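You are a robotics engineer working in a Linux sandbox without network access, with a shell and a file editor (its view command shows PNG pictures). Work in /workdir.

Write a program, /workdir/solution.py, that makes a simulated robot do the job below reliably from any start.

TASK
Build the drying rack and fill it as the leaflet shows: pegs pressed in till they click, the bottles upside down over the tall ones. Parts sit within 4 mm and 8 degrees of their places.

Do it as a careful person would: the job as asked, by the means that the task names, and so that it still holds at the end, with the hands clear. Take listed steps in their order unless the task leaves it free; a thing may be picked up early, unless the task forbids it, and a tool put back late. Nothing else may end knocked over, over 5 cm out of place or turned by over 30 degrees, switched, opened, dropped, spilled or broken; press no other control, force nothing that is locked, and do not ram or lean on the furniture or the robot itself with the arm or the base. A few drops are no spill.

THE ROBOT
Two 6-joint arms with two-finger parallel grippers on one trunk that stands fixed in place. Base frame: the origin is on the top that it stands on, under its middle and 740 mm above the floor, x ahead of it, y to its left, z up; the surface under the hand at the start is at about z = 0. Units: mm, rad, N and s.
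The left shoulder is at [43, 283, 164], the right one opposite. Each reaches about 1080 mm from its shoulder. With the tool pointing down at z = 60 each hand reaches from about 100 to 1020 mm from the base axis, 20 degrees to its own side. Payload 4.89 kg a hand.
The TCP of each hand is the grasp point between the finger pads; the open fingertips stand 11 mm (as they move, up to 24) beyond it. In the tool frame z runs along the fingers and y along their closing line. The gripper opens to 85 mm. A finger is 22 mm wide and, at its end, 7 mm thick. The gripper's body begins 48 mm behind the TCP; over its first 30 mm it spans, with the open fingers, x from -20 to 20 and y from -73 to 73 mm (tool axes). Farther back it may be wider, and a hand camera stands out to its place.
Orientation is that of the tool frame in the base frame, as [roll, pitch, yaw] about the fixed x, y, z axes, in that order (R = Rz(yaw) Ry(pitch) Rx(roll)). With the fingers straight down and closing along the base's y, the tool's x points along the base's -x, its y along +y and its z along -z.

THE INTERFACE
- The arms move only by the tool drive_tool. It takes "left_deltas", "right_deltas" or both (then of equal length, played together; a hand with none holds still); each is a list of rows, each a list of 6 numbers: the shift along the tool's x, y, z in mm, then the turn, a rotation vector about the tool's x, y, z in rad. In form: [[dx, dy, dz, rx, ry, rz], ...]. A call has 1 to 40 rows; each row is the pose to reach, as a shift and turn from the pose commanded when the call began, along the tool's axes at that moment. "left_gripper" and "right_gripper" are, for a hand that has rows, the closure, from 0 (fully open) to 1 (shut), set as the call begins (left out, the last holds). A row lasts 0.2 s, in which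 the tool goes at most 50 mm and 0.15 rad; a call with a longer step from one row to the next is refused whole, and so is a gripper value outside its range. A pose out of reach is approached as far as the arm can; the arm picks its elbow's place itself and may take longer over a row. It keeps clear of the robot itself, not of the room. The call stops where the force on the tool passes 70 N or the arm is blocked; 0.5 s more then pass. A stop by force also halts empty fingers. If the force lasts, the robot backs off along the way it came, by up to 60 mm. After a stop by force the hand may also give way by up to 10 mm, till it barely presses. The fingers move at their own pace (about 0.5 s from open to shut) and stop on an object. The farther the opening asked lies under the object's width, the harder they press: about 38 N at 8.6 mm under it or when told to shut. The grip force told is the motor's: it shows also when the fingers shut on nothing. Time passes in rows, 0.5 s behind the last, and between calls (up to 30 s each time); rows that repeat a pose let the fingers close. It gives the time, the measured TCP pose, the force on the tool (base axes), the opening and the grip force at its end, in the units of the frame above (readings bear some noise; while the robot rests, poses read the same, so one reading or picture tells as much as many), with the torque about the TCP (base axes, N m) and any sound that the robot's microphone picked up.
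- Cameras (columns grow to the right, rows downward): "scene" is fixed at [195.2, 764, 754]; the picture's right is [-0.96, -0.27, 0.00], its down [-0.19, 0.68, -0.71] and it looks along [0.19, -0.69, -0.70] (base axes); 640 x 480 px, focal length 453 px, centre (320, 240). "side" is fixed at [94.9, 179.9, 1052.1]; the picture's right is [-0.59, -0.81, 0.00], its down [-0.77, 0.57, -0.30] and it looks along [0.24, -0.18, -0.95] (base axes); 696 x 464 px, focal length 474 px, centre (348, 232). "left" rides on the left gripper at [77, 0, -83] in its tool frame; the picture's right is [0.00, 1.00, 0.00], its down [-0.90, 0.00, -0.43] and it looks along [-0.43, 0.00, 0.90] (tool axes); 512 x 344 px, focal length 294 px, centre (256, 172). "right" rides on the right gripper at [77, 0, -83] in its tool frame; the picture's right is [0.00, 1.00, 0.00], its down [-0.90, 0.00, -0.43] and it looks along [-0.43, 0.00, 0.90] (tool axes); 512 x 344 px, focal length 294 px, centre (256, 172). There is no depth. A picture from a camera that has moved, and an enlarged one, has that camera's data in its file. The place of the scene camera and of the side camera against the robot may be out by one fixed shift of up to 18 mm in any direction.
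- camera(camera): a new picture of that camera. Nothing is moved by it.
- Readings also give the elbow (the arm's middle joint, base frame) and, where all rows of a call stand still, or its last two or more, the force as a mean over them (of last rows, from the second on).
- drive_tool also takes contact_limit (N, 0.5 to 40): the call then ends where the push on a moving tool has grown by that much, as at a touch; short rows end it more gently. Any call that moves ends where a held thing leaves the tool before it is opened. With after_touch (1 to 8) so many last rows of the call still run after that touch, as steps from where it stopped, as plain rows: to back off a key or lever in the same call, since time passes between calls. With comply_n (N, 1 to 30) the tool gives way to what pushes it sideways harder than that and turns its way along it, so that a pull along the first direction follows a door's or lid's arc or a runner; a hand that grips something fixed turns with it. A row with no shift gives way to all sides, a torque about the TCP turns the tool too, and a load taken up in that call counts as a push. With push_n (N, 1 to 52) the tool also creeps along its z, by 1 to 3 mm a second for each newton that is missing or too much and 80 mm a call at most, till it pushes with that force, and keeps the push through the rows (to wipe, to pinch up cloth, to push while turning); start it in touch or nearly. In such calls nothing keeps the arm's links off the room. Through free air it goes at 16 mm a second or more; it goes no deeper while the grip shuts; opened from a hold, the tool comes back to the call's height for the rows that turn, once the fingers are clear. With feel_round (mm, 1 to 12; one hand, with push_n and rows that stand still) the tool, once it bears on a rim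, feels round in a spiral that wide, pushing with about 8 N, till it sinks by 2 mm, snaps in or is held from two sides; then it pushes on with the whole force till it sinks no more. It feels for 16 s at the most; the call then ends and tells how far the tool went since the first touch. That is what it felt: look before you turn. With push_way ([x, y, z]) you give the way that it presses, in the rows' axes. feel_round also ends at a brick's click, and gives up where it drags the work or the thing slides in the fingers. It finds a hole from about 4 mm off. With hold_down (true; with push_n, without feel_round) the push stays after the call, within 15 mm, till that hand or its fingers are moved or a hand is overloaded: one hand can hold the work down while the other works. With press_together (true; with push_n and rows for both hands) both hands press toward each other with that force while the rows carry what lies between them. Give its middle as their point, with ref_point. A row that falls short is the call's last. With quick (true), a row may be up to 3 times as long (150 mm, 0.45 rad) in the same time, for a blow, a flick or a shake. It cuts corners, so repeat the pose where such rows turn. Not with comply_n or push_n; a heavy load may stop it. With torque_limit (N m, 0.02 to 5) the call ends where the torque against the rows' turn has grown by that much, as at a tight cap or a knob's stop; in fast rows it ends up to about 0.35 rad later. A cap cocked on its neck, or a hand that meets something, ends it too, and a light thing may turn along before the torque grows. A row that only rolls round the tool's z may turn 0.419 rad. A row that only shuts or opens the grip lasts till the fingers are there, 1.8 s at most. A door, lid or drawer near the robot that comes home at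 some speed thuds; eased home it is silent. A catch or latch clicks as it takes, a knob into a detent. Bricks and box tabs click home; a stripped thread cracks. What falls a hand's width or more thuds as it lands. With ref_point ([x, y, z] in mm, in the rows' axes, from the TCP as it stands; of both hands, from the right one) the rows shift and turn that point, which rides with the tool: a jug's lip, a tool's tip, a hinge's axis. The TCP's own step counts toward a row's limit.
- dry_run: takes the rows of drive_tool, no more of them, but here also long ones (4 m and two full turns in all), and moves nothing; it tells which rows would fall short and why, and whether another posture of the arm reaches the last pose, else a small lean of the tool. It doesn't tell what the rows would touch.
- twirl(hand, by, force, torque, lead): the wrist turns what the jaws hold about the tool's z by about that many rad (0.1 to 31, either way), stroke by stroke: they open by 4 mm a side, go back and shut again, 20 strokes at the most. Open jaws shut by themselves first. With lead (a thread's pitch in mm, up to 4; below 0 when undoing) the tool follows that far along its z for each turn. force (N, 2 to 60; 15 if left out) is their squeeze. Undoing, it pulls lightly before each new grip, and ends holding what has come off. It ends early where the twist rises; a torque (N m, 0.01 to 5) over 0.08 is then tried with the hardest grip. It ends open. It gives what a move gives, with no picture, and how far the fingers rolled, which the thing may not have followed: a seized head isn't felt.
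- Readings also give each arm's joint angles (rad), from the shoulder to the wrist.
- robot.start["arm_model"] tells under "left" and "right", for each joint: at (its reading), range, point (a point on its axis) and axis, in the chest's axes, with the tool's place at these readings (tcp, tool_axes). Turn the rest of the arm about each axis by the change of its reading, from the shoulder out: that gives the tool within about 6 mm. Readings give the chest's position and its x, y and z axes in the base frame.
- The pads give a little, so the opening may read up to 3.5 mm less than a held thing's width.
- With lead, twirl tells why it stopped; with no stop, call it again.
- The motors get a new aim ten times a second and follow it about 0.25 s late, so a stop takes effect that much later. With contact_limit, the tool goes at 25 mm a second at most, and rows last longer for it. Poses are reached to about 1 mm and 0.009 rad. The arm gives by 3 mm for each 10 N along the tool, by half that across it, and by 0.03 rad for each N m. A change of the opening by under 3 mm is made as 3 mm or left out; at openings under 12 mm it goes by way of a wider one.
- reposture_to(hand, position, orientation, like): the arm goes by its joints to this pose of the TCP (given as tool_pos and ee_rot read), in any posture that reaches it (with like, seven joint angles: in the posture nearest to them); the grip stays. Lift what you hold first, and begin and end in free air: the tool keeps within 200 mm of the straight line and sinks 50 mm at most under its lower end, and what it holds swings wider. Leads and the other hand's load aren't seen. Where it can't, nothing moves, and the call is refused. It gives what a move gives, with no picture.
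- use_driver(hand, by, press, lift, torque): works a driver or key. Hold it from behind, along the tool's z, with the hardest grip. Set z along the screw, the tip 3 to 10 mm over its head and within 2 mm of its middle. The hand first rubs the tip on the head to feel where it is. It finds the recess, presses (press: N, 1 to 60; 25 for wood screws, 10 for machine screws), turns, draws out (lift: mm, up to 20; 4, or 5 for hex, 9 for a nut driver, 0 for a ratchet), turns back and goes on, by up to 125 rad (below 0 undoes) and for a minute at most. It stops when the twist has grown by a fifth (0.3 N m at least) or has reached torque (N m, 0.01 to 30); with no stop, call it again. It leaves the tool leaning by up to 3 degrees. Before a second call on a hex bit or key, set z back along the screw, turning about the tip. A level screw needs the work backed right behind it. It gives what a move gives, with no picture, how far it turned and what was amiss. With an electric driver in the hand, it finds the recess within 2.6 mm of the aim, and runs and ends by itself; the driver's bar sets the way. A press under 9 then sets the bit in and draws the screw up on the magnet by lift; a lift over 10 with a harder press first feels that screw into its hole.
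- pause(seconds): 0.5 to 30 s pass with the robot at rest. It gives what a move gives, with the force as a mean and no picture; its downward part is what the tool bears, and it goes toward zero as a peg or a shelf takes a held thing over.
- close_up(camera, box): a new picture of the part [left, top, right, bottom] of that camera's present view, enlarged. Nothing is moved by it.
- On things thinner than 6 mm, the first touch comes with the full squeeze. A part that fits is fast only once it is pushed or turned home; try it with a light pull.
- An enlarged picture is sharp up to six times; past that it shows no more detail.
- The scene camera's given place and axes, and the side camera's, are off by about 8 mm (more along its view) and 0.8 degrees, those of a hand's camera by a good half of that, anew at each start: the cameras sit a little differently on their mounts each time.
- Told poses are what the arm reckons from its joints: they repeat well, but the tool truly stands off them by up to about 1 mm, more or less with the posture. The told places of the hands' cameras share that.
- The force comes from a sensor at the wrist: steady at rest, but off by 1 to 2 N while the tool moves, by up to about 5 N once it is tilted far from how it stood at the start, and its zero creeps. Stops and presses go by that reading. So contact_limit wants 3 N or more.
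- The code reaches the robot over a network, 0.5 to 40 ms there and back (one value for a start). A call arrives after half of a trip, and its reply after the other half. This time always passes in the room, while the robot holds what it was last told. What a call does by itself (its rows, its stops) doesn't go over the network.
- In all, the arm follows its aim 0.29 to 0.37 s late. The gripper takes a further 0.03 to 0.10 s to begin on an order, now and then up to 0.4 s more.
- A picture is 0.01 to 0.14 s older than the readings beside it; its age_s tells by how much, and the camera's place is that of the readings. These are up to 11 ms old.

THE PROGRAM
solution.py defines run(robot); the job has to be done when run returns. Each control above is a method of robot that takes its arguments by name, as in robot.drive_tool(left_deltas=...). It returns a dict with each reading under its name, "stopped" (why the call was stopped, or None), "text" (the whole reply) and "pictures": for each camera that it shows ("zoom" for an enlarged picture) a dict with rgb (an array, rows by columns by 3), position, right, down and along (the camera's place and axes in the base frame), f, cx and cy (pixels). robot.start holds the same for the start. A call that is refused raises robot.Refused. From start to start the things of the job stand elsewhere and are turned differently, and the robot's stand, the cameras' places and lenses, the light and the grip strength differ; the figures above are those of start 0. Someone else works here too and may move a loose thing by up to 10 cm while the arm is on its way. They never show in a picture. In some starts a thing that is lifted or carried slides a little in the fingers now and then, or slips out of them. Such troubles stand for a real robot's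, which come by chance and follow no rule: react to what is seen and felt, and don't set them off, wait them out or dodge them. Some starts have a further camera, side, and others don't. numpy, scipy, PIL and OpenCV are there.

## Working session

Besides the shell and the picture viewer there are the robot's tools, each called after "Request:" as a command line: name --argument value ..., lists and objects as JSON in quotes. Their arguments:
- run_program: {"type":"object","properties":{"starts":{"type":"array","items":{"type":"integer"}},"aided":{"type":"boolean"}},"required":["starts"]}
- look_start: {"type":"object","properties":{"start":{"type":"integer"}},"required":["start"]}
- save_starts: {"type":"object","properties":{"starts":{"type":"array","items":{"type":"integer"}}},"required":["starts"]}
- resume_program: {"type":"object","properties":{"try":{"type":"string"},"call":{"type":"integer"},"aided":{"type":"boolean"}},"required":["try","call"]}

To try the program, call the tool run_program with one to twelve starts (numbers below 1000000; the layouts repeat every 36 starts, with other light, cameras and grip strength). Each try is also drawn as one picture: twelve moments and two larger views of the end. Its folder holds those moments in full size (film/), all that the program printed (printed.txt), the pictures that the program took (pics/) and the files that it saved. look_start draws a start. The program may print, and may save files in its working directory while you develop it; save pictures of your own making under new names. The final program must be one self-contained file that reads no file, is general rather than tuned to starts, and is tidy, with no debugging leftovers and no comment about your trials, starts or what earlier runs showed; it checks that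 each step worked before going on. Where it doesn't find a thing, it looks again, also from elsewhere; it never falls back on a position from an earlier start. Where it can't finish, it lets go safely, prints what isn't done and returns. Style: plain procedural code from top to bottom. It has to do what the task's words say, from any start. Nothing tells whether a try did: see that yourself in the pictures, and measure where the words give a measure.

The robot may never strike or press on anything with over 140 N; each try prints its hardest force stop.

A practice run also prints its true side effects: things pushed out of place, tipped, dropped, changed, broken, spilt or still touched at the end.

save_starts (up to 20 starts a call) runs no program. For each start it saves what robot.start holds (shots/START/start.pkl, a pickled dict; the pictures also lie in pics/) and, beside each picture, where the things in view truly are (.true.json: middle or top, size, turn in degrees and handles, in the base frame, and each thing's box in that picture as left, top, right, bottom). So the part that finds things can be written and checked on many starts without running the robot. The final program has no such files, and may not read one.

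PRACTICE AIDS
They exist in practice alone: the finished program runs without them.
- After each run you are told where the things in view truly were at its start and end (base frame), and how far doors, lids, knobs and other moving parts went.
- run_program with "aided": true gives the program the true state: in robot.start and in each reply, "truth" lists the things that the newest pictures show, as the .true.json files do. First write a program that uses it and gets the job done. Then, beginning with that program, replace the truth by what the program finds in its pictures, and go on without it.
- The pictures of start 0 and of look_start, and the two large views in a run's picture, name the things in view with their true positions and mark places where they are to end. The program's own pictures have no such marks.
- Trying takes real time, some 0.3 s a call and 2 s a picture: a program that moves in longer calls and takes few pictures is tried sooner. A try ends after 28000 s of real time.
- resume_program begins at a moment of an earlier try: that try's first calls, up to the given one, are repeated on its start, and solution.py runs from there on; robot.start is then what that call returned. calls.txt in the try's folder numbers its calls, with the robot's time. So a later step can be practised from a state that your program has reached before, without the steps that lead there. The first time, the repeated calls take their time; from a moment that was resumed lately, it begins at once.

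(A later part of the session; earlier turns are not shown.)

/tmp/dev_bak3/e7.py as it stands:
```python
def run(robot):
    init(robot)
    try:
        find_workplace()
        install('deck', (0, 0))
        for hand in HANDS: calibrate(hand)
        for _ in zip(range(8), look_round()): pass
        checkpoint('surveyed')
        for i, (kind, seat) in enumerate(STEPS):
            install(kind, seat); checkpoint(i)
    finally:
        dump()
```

```bash
cd /workdir && sed -n 1,330p dev/p6_handling.py
```

```text
# ---------------------------------------------------------------- looking round

def look_at(hand, thing):
    if thing["kind"] == "deck":
        return wide_view(hand)
    return near_view(hand, corners(part_solids(thing)[0]))


def unlike(views):
    """A dislike for camera poses that are turned like those of these views."""
    def dislike(lenses):
        turns = [np.linalg.norm(steps(view["mount"], lenses)[1], axis=1) for view in views]
        return 8 * np.maximum(1.6 - np.min(turns, 0), 0) if views else 0
    return dislike


def look_round():
    """Scan one part of the table after another, beginning where a part was last lost."""
    spots, lost, job["lost"] = SEARCH_SPOTS, job["lost"], None
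    if lost is not None:
        spots = [lost[:2]] + sorted(spots, key=lambda spot: np.linalg.norm(spot - lost[:2]))
    for tilt, (x, y) in itertools.product((0, 35, 55), spots):
        for hand in HANDS if y > 0 else HANDS[::-1]:
            if look_from(hand, (x, y, 0), 430, tilt):
                scan(wide_view(hand))
                yield
                break


def survey(least, kinds):
    """Look round till the place of every part of these kinds is known."""
    needed = collections.Counter(kind for kind, _ in STEPS if kind in kinds)
    for count, _ in zip(range(1, 2 * len(SEARCH_SPOTS)), look_round()):
        things = job["things"] + [load for load in job["load"].values() if load]
        if count >= least and not needed - collections.Counter(thing["kind"] for thing in things):
            break


def look_closely(hand, thing):
    """Look at a loose part from the side, and make sure which way round it is."""
    axis = thing["pose"][:3, 2]
    if look_from(hand, place_of(thing), 230, 35, lambda lenses: 6 * np.abs(lenses[:, :3, 2] @ axis)):
        scan(wide_view(hand))
    if thing["kind"] == "holder" and look_from(hand, place_of(thing), 230, 45,
                                               lambda lenses: -12 * np.abs(lenses[:, :3, 2] @ axis)):
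        scan(wide_view(hand))
    if thing["views"]:
        thing.update(right_way_round(thing, thing["views"]))


def find_workplace():
    """Find the tray with both cameras, and from it the board, the furniture and the leaflet."""
    job["fixtures"] = [box(np.eye(4), spans) for spans in UNEXPLORED]
    views, trays = [], []
    for hand in HANDS:
        spots = [(330, -mirror(hand)[1] * y) for y in (150, 0, -150, 350, -350)]
        while spots:
            if look_from(hand, np.r_[spots.pop(0), 0], 500, 0):
                view = wide_view(hand)
                tray = find_tray(view)
                if tray is not None:
                    balance_colours(view, tray)
                    views.append(view)
                    trays.append(tray)
                    break
    if not trays:
        raise Trouble("the tray was not found")
    tray = fit(trays[0], views, (10, 6, 4), (30, 30, 4, 0.001))
    tray["pose"][2, 3] = 0
    set_fixtures(tray)
    job["things"] = [tray]
    leaflet = find_leaflet(views, tray)
    if leaflet is None:
        job["fixtures"].append(box(tray["pose"], ((205, 410), (-330, 330), (0, 285))))
    else:
        job["things"].append(leaflet)
    for view in views:
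        scan(view)


def calibrate(hand):
    """Learn how a camera sits on its mount from views of the deck from all round."""
    deck, views, before = known("deck")[0], [], job["correction"][hand]
    for distance, tilt in ((250, 0), (250, 30), (250, 30), (380, 0), (250, 30), (300, 15), (280, 30)):
        if look_from(hand, place_of(deck), distance, tilt, unlike(views)):
            views.append(wide_view(hand))
        if len(views) > 3:
            doubt = (30, 30, 10, 0.05) if "views" in deck else (30, 30, 0.25, 0.001)
            found = fit(deck, views, (12, 10, 8, 5, 3, 2, 1.2, 1.2), doubt, calibrating=True)
            views = [view for view in views if fit(found, [view], (1.2,))["match"] > 0.65]
            if len(views) > 3:
                deck.update(found)
                job["calibrated"].add(hand)
                return
            job["correction"][hand] = before
    if "views" in deck:
        forget(deck)
    raise Trouble(f"the {hand} camera could not be calibrated")


def measure_tray(hand):
    tray = known("tray")[0]
    for distance in (300, 350, 400):
        if look_from(hand, place_of(tray), distance, 0):
            found = fit(tray, [wide_view(hand)], (12, 8, 5, 3, 2, 1.2), (30, 30, 0.1, 0.001))
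            if is_clear(found):
                tray.update(found)
                set_fixtures(tray)
                return


# ---------------------------------------------------------------- handling

def carried_over(pose, old, new):
    """A pose that goes along with a part from its old pose to its new one, but not with a spin of a round part."""
    ends = [thing["pose"] for thing in (old, new)]
    if new["kind"] != "deck":
        ends[1] = frame(ends[1][:3, 3], ends[1][:3, 2], ends[0][:3, 0])
    return ends[1] @ np.linalg.inv(ends[0]) @ pose


def agrees(one, other, mm, degrees):
    """Whether two poses of a part are that near to each other."""
    shift, rotation = steps(one["pose"], other["pose"])
    apart = angle(one["pose"][:3, 2], other["pose"][:3, 2])
    return np.linalg.norm(shift) < mm and (np.degrees(np.linalg.norm(rotation)) if one["kind"] == "deck" else apart) < degrees


def is_gripped(hand, kind, grip):
    if kind == "seal":
        return job["now"][hand + "_grip_force"] > 0.7 and gap(hand) < WIDTH[kind] - 6
    return -4.5 < gap(hand) - width_in(kind, grip) < 3


def close_on(hand, pose, kind, grip):
    """Shut the fingers if they have reached their pose; tells whether they hold the part."""
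    if np.linalg.norm((tool(hand) - pose)[:3, 3]) > 3:
        return False
    drive(hand, [tool(hand)] * 5, max(width_in(kind, grip) - SQUEEZE[kind], 0))
    return is_gripped(hand, kind, grip)


def in_grip(hand, thing):
    """The pose of a part in the frame of the tool, where the pads have brought it into the middle between them."""
    grip = np.linalg.inv(tool(hand)) @ thing["pose"]
    if thing["kind"] == "deck":
        return grip
    return frame(grip[:3, 3] * (1, 0, 1), grip[:3, 2] * ((0, 1, 0) if abs(grip[1, 2]) > 0.7 else (1, 0, 1)))


def note_grip(hand, thing):
    job["load"][hand] = {"kind": thing["kind"], "grip": in_grip(hand, thing)}


def lose(thing, why):
    """Give up what is known of the place of a part."""
    forget(thing)
    job["lost"] = place_of(thing)
    raise Trouble(f"the {thing['kind']} {why}")


def check_hold(hand):
    part = held(hand)
    if not is_gripped(hand, part["kind"], job["load"][hand]["grip"]):
        job["load"][hand] = None
        lose(part, f"has slipped out of the {hand} hand")


def find_in_hand(hand, views):
    """The part that a hand holds, wherever it may have slid between the pads; or None."""
    expected, pivot = held(hand), tool(hand) @ turn(0 * Z, 12 * Z)
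    best = fit(expected, views, (6, 4, 3, 2, 1.2, 1.2), (10, 10, 10, 0.2))
    for swing, slide in itertools.product((0, -0.3, 0.3, -0.6, 0.6), (0, 10, 20)):
        if best["match"] > 0.65:
            break
        pose = shifted(pivot @ turn(swing * Y) @ np.linalg.inv(pivot) @ expected["pose"], -slide * Z)
        found = fit(dict(expected, pose=pose), views, (8, 6, 4, 3, 2, 1.2, 1.2), (10, 10, 10, 0.2))
        best = found if found["match"] > best["match"] + 0.03 else best
    return best if best["match"] > 0.45 else None


def check_grip(hand, closely=False):
    """Make sure that a part has not slid in the fingers. If in doubt, the other hand looks at it from the side."""
    check_hold(hand)
    expected, watcher = held(hand), OTHER[hand]
    if expected["kind"] == "seal":
        return
    views = [look_at(hand, expected)]
    found = fit(expected, views, (4, 2, 1.2, 1.2), (2, 2, 2, 0.05))
    if expected["kind"] != "deck":
        mm, degrees = (1.3, 1.5) if expected["kind"] in TIGHT else (2, 3)
        if not closely and found["match"] > 0.55 and agrees(expected, found, mm, degrees):
            return
        across = tool(hand)[:3, 1]
        if look_from(watcher, place_of(expected), 220, 65, lambda lenses: -8 * np.abs(lenses[:, :3, 2] @ across)):
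            views.append(near_view(watcher, corners(part_solids(expected)[0]), 30))
    found = find_in_hand(hand, views)
    if found is None:
        lay_aside(hand)
        raise Trouble(f"it is not clear how the {expected['kind']} lies in the {hand} hand")
    note_grip(hand, found)
    if not agrees(expected, held(hand), 2.5, 3):
        raise Trouble(f"the {expected['kind']} has slid in the {hand} hand")


def in_the_way(kind, target):
    """The loose parts of a kind that lie where one of them is to go."""
    solids, balls = part_solids({"kind": kind, "pose": target}), part_balls({"kind": kind})
    return [part for part in loose(kind) if (distances(apply(part["pose"], balls[:, :3]), solids) < balls[:, 3]).any()]


def choose(kind, target):
    """A loose part of a kind, and the way to take it; the table is searched if there is none."""
    for _ in itertools.chain([None], look_round()):
        parts, last_resort = in_the_way(kind, target) or loose(kind), None
        for thing in sorted(parts, key=lambda thing: np.linalg.norm(place_of(thing) - target[:3, 3])):
            settle(thing)
            way = plan(thing, target)
            if way is not None and way["use"] != "lay aside":
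                return thing, way
            last_resort = last_resort or way and (thing, way)
        if last_resort:
            return last_resort
        job["tried"] = []
        for thing in parts:
            forget(thing)
            job["lost"] = place_of(thing)
    raise Impasse(f"no {kind} was found that can be taken")


def choose_with_care(kind, seat):
    """The same, after the hand that is to take the part has had a close look at it."""
    thing, way = choose(kind, place_for(kind, seat))
    for _ in range(4):
        seen, hand = thing, way["hand"]
        if hand not in job["calibrated"]:
            calibrate(hand)
            measure_tray(hand)
        look_closely(hand, thing)
        if not any(part is seen for part in loose()):
            lose(seen, "is no longer where it was")
        thing, way = choose(kind, place_for(kind, seat))
        if thing is seen and way["hand"] == hand:
            break
    return thing, way


def take(kind, seat):
    """Pick up a part of a kind."""
    thing, way = choose_with_care(kind, seat)
    hand, pose, planned = way["hand"], way["pose"], dict(thing)
    views, before = [view for view in thing["views"] if view["hand"] == hand][-2:], {id(part) for part in loose()}
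    job["tried"].append(way)
    way["blame"] = 1
    travel(hand, way["joints"][-1], way["opening"], way["parked"])
    scan(wide_view(hand))
    new = [solid for part in loose() if id(part) not in before for solid in part_solids(part)]
    if leeway(hand, way["joints"], way["opening"], new)[:, 0].min() < 0:
        raise Trouble(f"something is in the way to the {kind}")
    for is_near in (False, True):
        path = lead_in(pose, way["rise"])
        halfway = np.argmax(np.linalg.norm((path - pose)[:, :3, 3], axis=1) > 45)
        if is_near:
            creep(hand, path[:halfway - 1:-1])
        views.append(look_at(hand, thing))
        if fit(thing, views[-1:], (4, 2, 1.5), (4, 4, 3, 0.1))["match"] < 0.5:
            lose(thing, "is no longer where it was")
        thing.update(fit(thing, views, (3, 2, 1.2, 1.2)), views=views[-2:])
        pose = carried_over(way["pose"], planned, thing)
    if "peg" in kind:
        thing.update(right_way_round(thing, views))
    if not agrees(planned, thing, 4, 8):
        way["blame"] = 0.4
        raise Trouble(f"the {kind} lies otherwise than it seemed")
    path = lead_in(pose, way["rise"])
    align(hand, path[halfway])
    creep(hand, path[halfway - 1::-1])
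    if not close_on(hand, pose, kind, way["grip"]):
        set_gap(hand, way["opening"])
        creep(hand, lead_in(tool(hand), way["rise"])[1:-1], 15)
        lose(thing, "was missed by the fingers")
    way["blame"] = 0.5
    forget(thing)
    note_grip(hand, thing)
    move(hand, lead_in(tool(hand), way["rise"])[1:])
    check_hold(hand)


def hand_over(giver, meeting):
    """Pass a part to the other hand."""
    taker, kind = OTHER[giver], job["load"][giver]["kind"]
    travel(giver, meeting["giver"], None, aside(giver, meeting["giver"], gap(giver)))
    travel(taker, meeting["taker"], meeting["opening"])
    check_hold(giver)
    expected = held(giver)
    found = find_in_hand(giver, [look_at(giver, expected), look_at(taker, expected)])
    if found is None or not agrees(expected, found, 4, 5):
        check_grip(giver, closely=True)
        raise Trouble(f"the {kind} was not clearly seen in the {giver} hand")
    found["pose"] = frame(place_of(found), (tool(giver) @ in_grip(giver, found))[:3, 2])
    pose = carried_over(tool(giver) @ meeting["relative"], expected, found)
    align(taker, shifted(pose, -55 * pose[:3, 2]))
    creep(taker, [pose])
    check_hold(giver)
    if not close_on(taker, pose, kind, meeting["grip"]):
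        set_gap(taker, meeting["opening"])
        move(taker, [shifted(pose, -70 * pose[:3, 2])])
        raise Trouble(f"the {taker} hand has missed the {kind}")
    note_grip(taker, found)
    job["load"][giver] = None
    set_gap(giver, meeting["opening"])
    move(giver, [shifted(tool(giver), -70 * tool(giver)[:3, 2])])
    check_hold(taker)


def let_go(hand, opening):
    """Open the fingers and draw them away."""
    kind, job["load"][hand] = job["load"][hand]["kind"], None
    set_gap(hand, opening)
    path = lead_in(tool(hand), LEAD_IN[kind])
    creep(hand, path[1:-3], 15)
    move(hand, path[-3:])


def lay_aside(hand):
    """Put a part down on a free spot, from where it can be taken afresh."""
    part = held(hand)
    way = way_to_lay_aside(hand, part["kind"], job["load"][hand]["grip"])
```

```bash
cd /workdir && sed -n 330,600p dev/p6_handling.py; cat dev/dbg.py dev/e7.py
```

```text
    way = way_to_lay_aside(hand, part["kind"], job["load"][hand]["grip"])
    if way is None:
        raise Trouble(f"there is no room to put the {part['kind']} down")
    travel(hand, way["joints"][-1], None, way["parked"])
    creep(hand, list(lead_in(way["pose"], 40)[::-1]) + [shifted(way["pose"], -3 * Z)], 4)
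    check_hold(hand)
    job["lost"] = place_of(held(hand))
    let_go(hand, way["opening"])


# ---------------------------------------------------------------- putting parts in

def place_for(kind, seat):
    """The pose of a part in the finished rack."""
    if kind == "deck":
        return shifted(known("tray")[0]["pose"], DECK_LEVEL * Z)
    return known("deck")[0]["pose"] @ frame((*seat, LENGTH[kind] / 2 + 3 * (kind == "brush")))


def is_placed(kind, seat):
    return any(thing.get("seat") == seat for thing in known(kind))


def note_placed(kind, seat):
    pose = place_for(kind, seat)
    for thing in in_the_way(kind, pose):
        forget(thing)
    job["things"].append({"kind": kind, "pose": pose, "seat": seat})
    job["tried"] = []


def refit_deck(view):
    """The deck has a little play in the tray, and takes the parts on it along. It may also have been lifted out."""
    deck = known("deck")[0]
    level = fit(deck, [view], (5, 3, 2, 1.2), (3, 3, 0.1, 0.001))
    free = fit(deck, [view], (12, 10, 8, 5, 3, 2, 1.2), (20, 20, 8, 0.1))
    is_lifted = is_clear(free) and free["match"] > level["match"] + 0.15 and not agrees(level, free, 3, 1.5)
    if is_lifted or level["match"] > 0.5 and level["in sight"] > 0.15:
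        deck.update(free if is_lifted else level)
        for part in job["things"]:
            if "seat" in part and part is not deck:
                part["pose"] = place_for(part["kind"], part["seat"])
    if is_lifted:
        del deck["seat"]
        deck["views"] = [view]
        raise Trouble("the deck has come out of the tray")


def is_seated(kind, seat, view):
    """Whether a part shows upright in its place."""
    if kind != "deck":
        refit_deck(view)
    part = {"kind": kind, "pose": place_for(kind, seat)}
    found = fit(part, [view], (4, 2, 1.2, 1.2), (4, 4, 0.3, 0.005))
    return found["match"] > 0.5 and found["in sight"] > 0.25 and agrees(part, found, 3, 3)


def press(hand, force, over=None, **options):
    """Push the tool straight down with a force. The arm gives way sideways under it, unless it is kept over a point."""
    pose = tool(hand)
    offset = np.zeros(3) if over is None else (over - pose[:3, 3]) * (1, 1, 0)
    rows = [shifted(pose, min(row / 3, 1) * offset) for row in range(1, 7)]
    drive(hand, rows, push_n=force, push_way=(-pose[2, :3]).tolist(), **options)


def press_home(hand, over):
    """Press ever harder till there is a click or the fingers have slid down to the deck, and then ease off."""
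    for force in (17, 24, 31, 38, 45, 52):
        if not job["clicked"] and finger_room(tool(hand)[None], gap(hand), part_solids(known("deck")[0]))[0] > 1:
            press(hand, force, over)
    for force in (14, 3):
        press(hand, force, over)


def press_on_top(hand, peg):
    """Right a peg that stands loose in its socket, and press it home with the tips of the shut fingers."""
    half = LENGTH[peg["kind"]] / 2
    view = look_at(hand, peg)
    found = fit(dict(peg, pose=shifted(peg["pose"], DETENT * Z)), [view], (6, 4, 3, 2, 1.2), (4, 4, 0.5, 0.2))
    top, home = apply(found["pose"], [half * Z])[0], place_of(peg) + half * Z
    for heading in sorted(ROUND, key=lambda heading: -heading @ tool(hand)[:3, 0]):
        path = lead_in(frame(top + fingertip(0) * Z, -Z, heading), 25)
        way = reaches(hand, path, 0.0, room_solids())
        if way is not None:
            set_gap(hand, 0)
            travel(hand, way[0][-1], None, way[1])
            align(hand, path[-4])
            if not creep(hand, [shifted(path[0], -(DETENT + 3) * Z)]):
                press(hand, 5)
                press(hand, 5, home)
                press_home(hand, home)
            return move(hand, lead_in(tool(hand), 25)[-4:])


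def lower(hand, pose):
    """Lower a part into its place, which the tool has reached at this pose; tells whether it has gone in."""
    kind = job["load"][hand]["kind"]
    job["clicked"] = False
    creep(hand, [shifted(pose, -4 * Z)])
    over = tool(hand)[:3, 3]
    enough = max(pose[2, 3] + SEATED[kind], over[2] - 1 if "peg" in kind else 0)

    def is_in():
        check_hold(hand)
        return tool(hand)[2, 3] < enough

    if "peg" in kind:
        press(hand, 10, over)
    if kind in TIGHT and not is_in():
        press(hand, 10, feel_round=4)
        press(hand, 3)
        over = tool(hand)[:3, 3]
    if "peg" not in kind:
        return is_in()
    if not is_in():
        press(hand, 20, over)
        press(hand, 3, over)
    if not job["clicked"] and not (is_in() and tool(hand)[2, 3] > pose[2, 3] + 1):
        return False
    press_home(hand, over)
    return True


def put(hand, seat, way):
    """Bring the part that a hand holds to its place, let it go, and make sure that it sits there."""
    kind = job["load"][hand]["kind"]
    travel(hand, way["joints"][-1], None, way["parked"])
    check_grip(hand, closely="balked" in job["load"][hand])
    if kind != "deck":
        refit_deck(wide_view(hand))
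    part = {"kind": kind, "pose": place_for(kind, seat), "seat": seat}
    pose = carried_over(way["pose"], {"pose": way["pose"] @ job["load"][hand]["grip"]}, part)
    pose = shifted(pose, RELEASE[kind] * Z)
    path = lead_in(pose, LEAD_IN[kind])
    move(hand, path[:-5:-1])
    align(hand, path[-4])
    if not lower(hand, pose):
        job["load"][hand]["balked"] = True
        move(hand, lead_in(tool(hand), LEAD_IN[kind])[-4:])
        lose(part, "does not go into its place")
    let_go(hand, way["opening"])
    if "peg" in kind:
        for _ in range(2):
            if not job["clicked"]:
                press_on_top(hand, part)
        is_done = job["clicked"]
    else:
        is_done = (is_seated(kind, seat, wide_view(hand))
                   or look_from(hand, place_of(part), 260, 30) and is_seated(kind, seat, wide_view(hand)))
    if not is_done:
        lose(part, "does not sit as it should")
    note_placed(kind, seat)


# ---------------------------------------------------------------- the job

def withdraw():
    """After a trouble, bring the hands up and take note of a part that has slipped out."""
    for hand in HANDS:
        if job["load"][hand] is not None:
            check_hold(hand)
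    for hand in HANDS:
        if tool(hand)[2, 3] < 110:
            creep(hand, lead_in(tool(hand), 40)[1:], 15)


def advance(kind, seat):
    """Do the next thing that brings a part of a kind nearer to its seat."""
    if job["lost"] is not None:
        survey(1, [kind])
    hand = next((hand for hand in HANDS if job["load"][hand] is not None), None)
    target = place_for(kind, seat)
    if hand is None:
        has_fallen_in = "peg" not in kind and in_the_way(kind, target) and all(
            look_from(watcher, target[:3, 3], 260, 20) and is_seated(kind, seat, wide_view(watcher))
            for watcher in sorted(job["calibrated"]))
        return note_placed(kind, seat) if has_fallen_in else take(kind, seat)
    load = job["load"][hand]
    if load["kind"] != kind or in_the_way(kind, target) or width_in(kind, load["grip"]) != WIDTH[kind]:
        return lay_aside(hand)
    if angle(load["grip"][:3, 2], -Z) < 60:
        way = next(ways_to_put(hand, kind, load["grip"], target), None)
        if way is not None:
            return put(hand, seat, way)
    meeting = None if kind in RINGS + ("deck",) else way_to_hand_over(hand, kind, load["grip"], target)
    return lay_aside(hand) if meeting is None else hand_over(hand, meeting)


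def attempt(step, *arguments):
    """Try a step; tells whether it went without trouble."""
    try:
        if job["troubled"]:
            withdraw()
        job["troubled"] = False
        step(*arguments)
    except (Trouble, job["robot"].Refused) as trouble:
        print(f"Trouble: {trouble}.")
        job["troubled"] = True
    return not job["troubled"]


def persist(step, *arguments):
    if not any(attempt(step, *arguments) for _ in range(4)):
        raise Impasse("a step has failed again and again")


def undone(steps_to_do=STEPS):
    return [step for step in steps_to_do if not is_placed(*step)]


def install(steps_to_do):
    """Work on the first step that is not done, till all are."""
    tries = collections.Counter()
    while undone(steps_to_do):
        step = undone(steps_to_do)[0]
        tries[step] += 1
        if tries[step] > 24:
            raise Impasse(f"the {step[0]} could not be put in")
        attempt(advance, *step)


def inspect():
    """Look at the rack from several sides. A part that shows in its place in none of the views counts as lost."""
    doubtful, views = [part for part in job["things"] if "seat" in part and part["kind"] not in TIGHT[:3]], []
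    for hand in HANDS * 3:
        if doubtful and look_from(hand, place_of(known("deck")[0]) + 30 * Z, 300, 30, unlike(views)):
            views.append(wide_view(hand))
            doubtful = [part for part in doubtful if not is_seated(part["kind"], part["seat"], views[-1])]
    for part in doubtful:
        forget(part)
        job["lost"] = place_of(part)


def clear_hands():
    """Put down what is still held, and park the arms."""
    for hand in HANDS:
        if job["load"][hand] is not None:
            lay_aside(hand)
    for hand in HANDS:
        travel(hand, PARKED[0])


def build():
    persist(find_workplace)
    install(STEPS[:1])
    for hand in HANDS:
        persist(calibrate, hand)
    persist(survey, 8, SEATS)
    for _ in range(3):
        install(STEPS)
        persist(inspect)
        if not undone():
            break


def run(robot):
    job.clear()
    job.update(robot=robot, now=robot.start, things=[], fixtures=[], lost=None, tried=[], clicked=False,
               troubled=False, calibrated=set(), load=dict.fromkeys(HANDS), random=np.random.default_rng(0),
               correction=dict.fromkeys(HANDS, np.eye(4)), balance=dict.fromkeys(HANDS, np.ones(3)),
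               focal={hand: robot.start["pictures"][hand]["f"] for hand in HANDS})
    try:
        build()
    except Impasse as impasse:
        print(f"Stopping: {impasse}.")
    if not any(attempt(clear_hands) for _ in range(4)):
        print("Not done: the hands are not clear.")
    print(f"Not in place: {', '.join(kind for kind, _ in undone())}." if undone() else "The rack is built and filled.")


# ======== debug
import pickle, time, os
np.set_printoptions(suppress=True, precision=2, linewidth=200)
VIEWS = []
_make_view = make_view
def make_view(hand, shot, rgb):
    v = _make_view(hand, shot, rgb); v['id'] = len(VIEWS)
    VIEWS.append(dict(hand=hand, rgb=cv2.imencode('.jpg', rgb[..., ::-1], [1, 97])[1], mount=v['mount'], f=v['f'], centre=v['centre'], now={k: x for k, x in job['now'].items() if k not in ('pictures', 'text', 'truth')},
        correction=dict(job['correction']), balance=dict(job['balance']), things=[{k: x for k, x in t.items() if k != 'views'} for t in job['things']], load={h: l and dict(l) for h, l in job['load'].items()}, truth=job.get('truth'), call=job['robot'].n))
    return v
class Spy:
    def __init__(s, r, n=0): s.r = r; s.n = n; s.start = r.start; s.Refused = r.Refused; s.loud = False
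    def __getattr__(s, name):
        def call(**k):
            out = getattr(s.r, name)(**k); s.n += 1
            if 'truth' in out: job['truth'] = out['truth']
            if name == 'drive_tool' and (s.loud or out['stopped'] or 'push_n' in k or len([l for l in out['text'].split('\n') if not l.startswith(('left_', 'right_', 'chest', 'time', 'left joints allow', 'right joints allow', 'head pan'))])):
                h = 'left' if 'left_deltas' in k else 'right'
                extra = [l for l in out['text'].split('\n') if not l.startswith(('left_', 'right_', 'chest', 'time', 'left joints allow', 'right joints allow', 'head pan'))]
                log(f"   #{s.n} {h} { {a: round(b, 2) for a, b in k.items() if 'deltas' not in a and 'way' not in a} } pos {np.array(out[h+'_tool_pos'])} F {np.array(out[h+'_contact_force'])} gap {out[h+'_finger_gap']} grip {out[h+'_grip_force']} | {' / '.join(extra).replace('the force on the tool changed by as much as was asked; the commanded pose now lies on the row\'s line, as far along as the tool got', 'touch')[:300]}")
            return out
        return call
def dump():
    pickle.dump(VIEWS, open('views.pkl', 'wb'))
def checkpoint(name):
    st = {k: v for k, v in job.items() if k not in ('robot', 'now')}
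    st['things'] = [dict(t, views=[]) if 'views' in t else t for t in st['things']]
    pickle.dump((job['robot'].n, st), open(f'cp_{name}.pkl', 'wb')); log('checkpoint', name, 'call', job['robot'].n, 'time', job['now']['time'])
def init(robot):
    job.clear()
    job.update(robot=Spy(robot), now=robot.start, lost=None, troubled=False, tried=[], clicked=False, things=[], fixtures=[], calibrated=set(), random=np.random.default_rng(0), load=dict.fromkeys(HANDS),
               correction=dict.fromkeys(HANDS, np.eye(4)), balance=dict.fromkeys(HANDS, np.ones(3)), focal={h: robot.start['pictures'][h]['f'] if h in robot.start.get('pictures',{}) else 293.9 for h in HANDS})
def restore(robot, path):
    n, st = pickle.load(open(path, 'rb')); job.clear(); job.update(tried=[], clicked=False, troubled=False); job.update(st, robot=Spy(robot, n), now=robot.start, lost=None)
def pp(T): return f"{T[:3,3]} z{T[:3,2].round(3)} yaw {np.degrees(np.arctan2(T[1,0],T[0,0])):.2f}"
def corr(h): return np.hstack(steps(np.eye(4), job['correction'][h])) * [1, 1, 1, 57, 57, 57]
def restore_view(robot, path, i):
    v = pickle.load(open(path, 'rb'))[i]; init(robot); job['robot'].n = v['call']
    job.update(correction=v['correction'], balance=v['balance'], load=v['load'], things=v['things'], calibrated=set(HANDS)); set_fixtures(known('tray')[0])

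LOG = open('log.txt', 'w')
def log(*a): print(*a, file=LOG, flush=True)
def diff(a, b): return f"d{place_of(b) - place_of(a)} {angle(a['pose'][:3,2], b['pose'][:3,2]):.1f}deg"
def wrap(name, before=None, after=None):
    f = globals()[name]
    def g(*a, **k):
        if before: before(*a, **k)
        r = f(*a, **k)
        if after: after(r, *a, **k)
        return r
    globals()[name] = g
import sys
def _fit_after(r, thing, views, *a, **k):
    who = sys._getframe(2).f_code.co_name
    if who in ('take', 'check_grip', 'find_in_hand', 'is_seated', 'refit_deck', 'calibrate', 'measure_tray', 'press_on_top'):
        log(f"   fit {who} {thing['kind']} v{[v.get('id') for v in views]} {place_of(r)} {diff(thing, r)} m{r['match']:.2f} s{r['in sight']:.2f}", corr(views[0]['hand']) if who == 'calibrate' else '')
wrap('fit', after=_fit_after)
wrap('plan', after=lambda w, t, *a: log(f"  plan {t['kind']} {place_of(t)} z{t['pose'][:3,2]} m{t.get('match', 0):.2f}:", w and f"{w['hand']} {w['use']} lean {angle(w['pose'][:3,2], -Z):.0f} pitch {angle(w['grip'][:3,2], -Z):.0f} grip {w['grip'][:3,3]} open {w['opening']}"))
wrap('close_on', after=lambda r, h, pose, kind, grip: log(f"   close {h} {r} err {steps(pose, tool(h))[0]} gap {gap(h)} grip {job['now'][h + '_grip_force']} F {job['now'][h + '_contact_force']}"))
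for _n in ('take', 'put', 'hand_over', 'lay_aside', 'press_on_top', 'calibrate', 'survey', 'inspect', 'clear_hands'):
    wrap(_n, before=lambda *a, _n=_n, **k: log(f"{_n} {[x for x in a if isinstance(x, (str, tuple))]} #{job['robot'].n} t{job['now']['time']:.0f}"))
wrap('let_go', before=lambda h, o: log(f"   let go at {place_of(held(h))} tilt {angle(held(h)['pose'][:3,2], Z):.1f} lean {angle(tool(h)[:3,2], -Z):.0f} F {job['now'][h + '_contact_force']}"))
wrap('scan', after=lambda r, v: log(f"  scan v{v.get('id')} {v['hand']}", {k: len(loose(k)) for k in COLOUR if loose(k)}))
_print = print
def print(*a, **k):
    if 'file' not in k: _print('!!', *a, f"#{job['robot'].n}", file=LOG, flush=True)
    _print(*a, **k)

class Abort(Exception): pass
TROUBLES = [0, 14]
def _count(ok, *a):
    TROUBLES[0] += not ok
    if TROUBLES[0] > TROUBLES[1]: raise Abort('too many troubles')
wrap('attempt', after=_count)
wrap('put', after=lambda r, *a: checkpoint(16 - len(undone())) if not os.path.exists(f'cp_{16 - len(undone())}.pkl') else None)
wrap('survey', after=lambda r, least, kinds: checkpoint('surveyed') if least > 1 else None)
wrap('is_seated', after=lambda r, kind, seat, v: log('   seated', kind, seat, r))
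wrap('right_way_round', after=lambda r, t, v: log('   upended', t['kind']) if r['pose'][:3, 2] @ t['pose'][:3, 2] < 0 else None)
_run = run
def run(robot):
    try:
        _run(Spy(robot))
    except Abort as a:
        print('aborted', a)
    finally:
        dump(); log('end', job['robot'].n, job['now']['time'])
```

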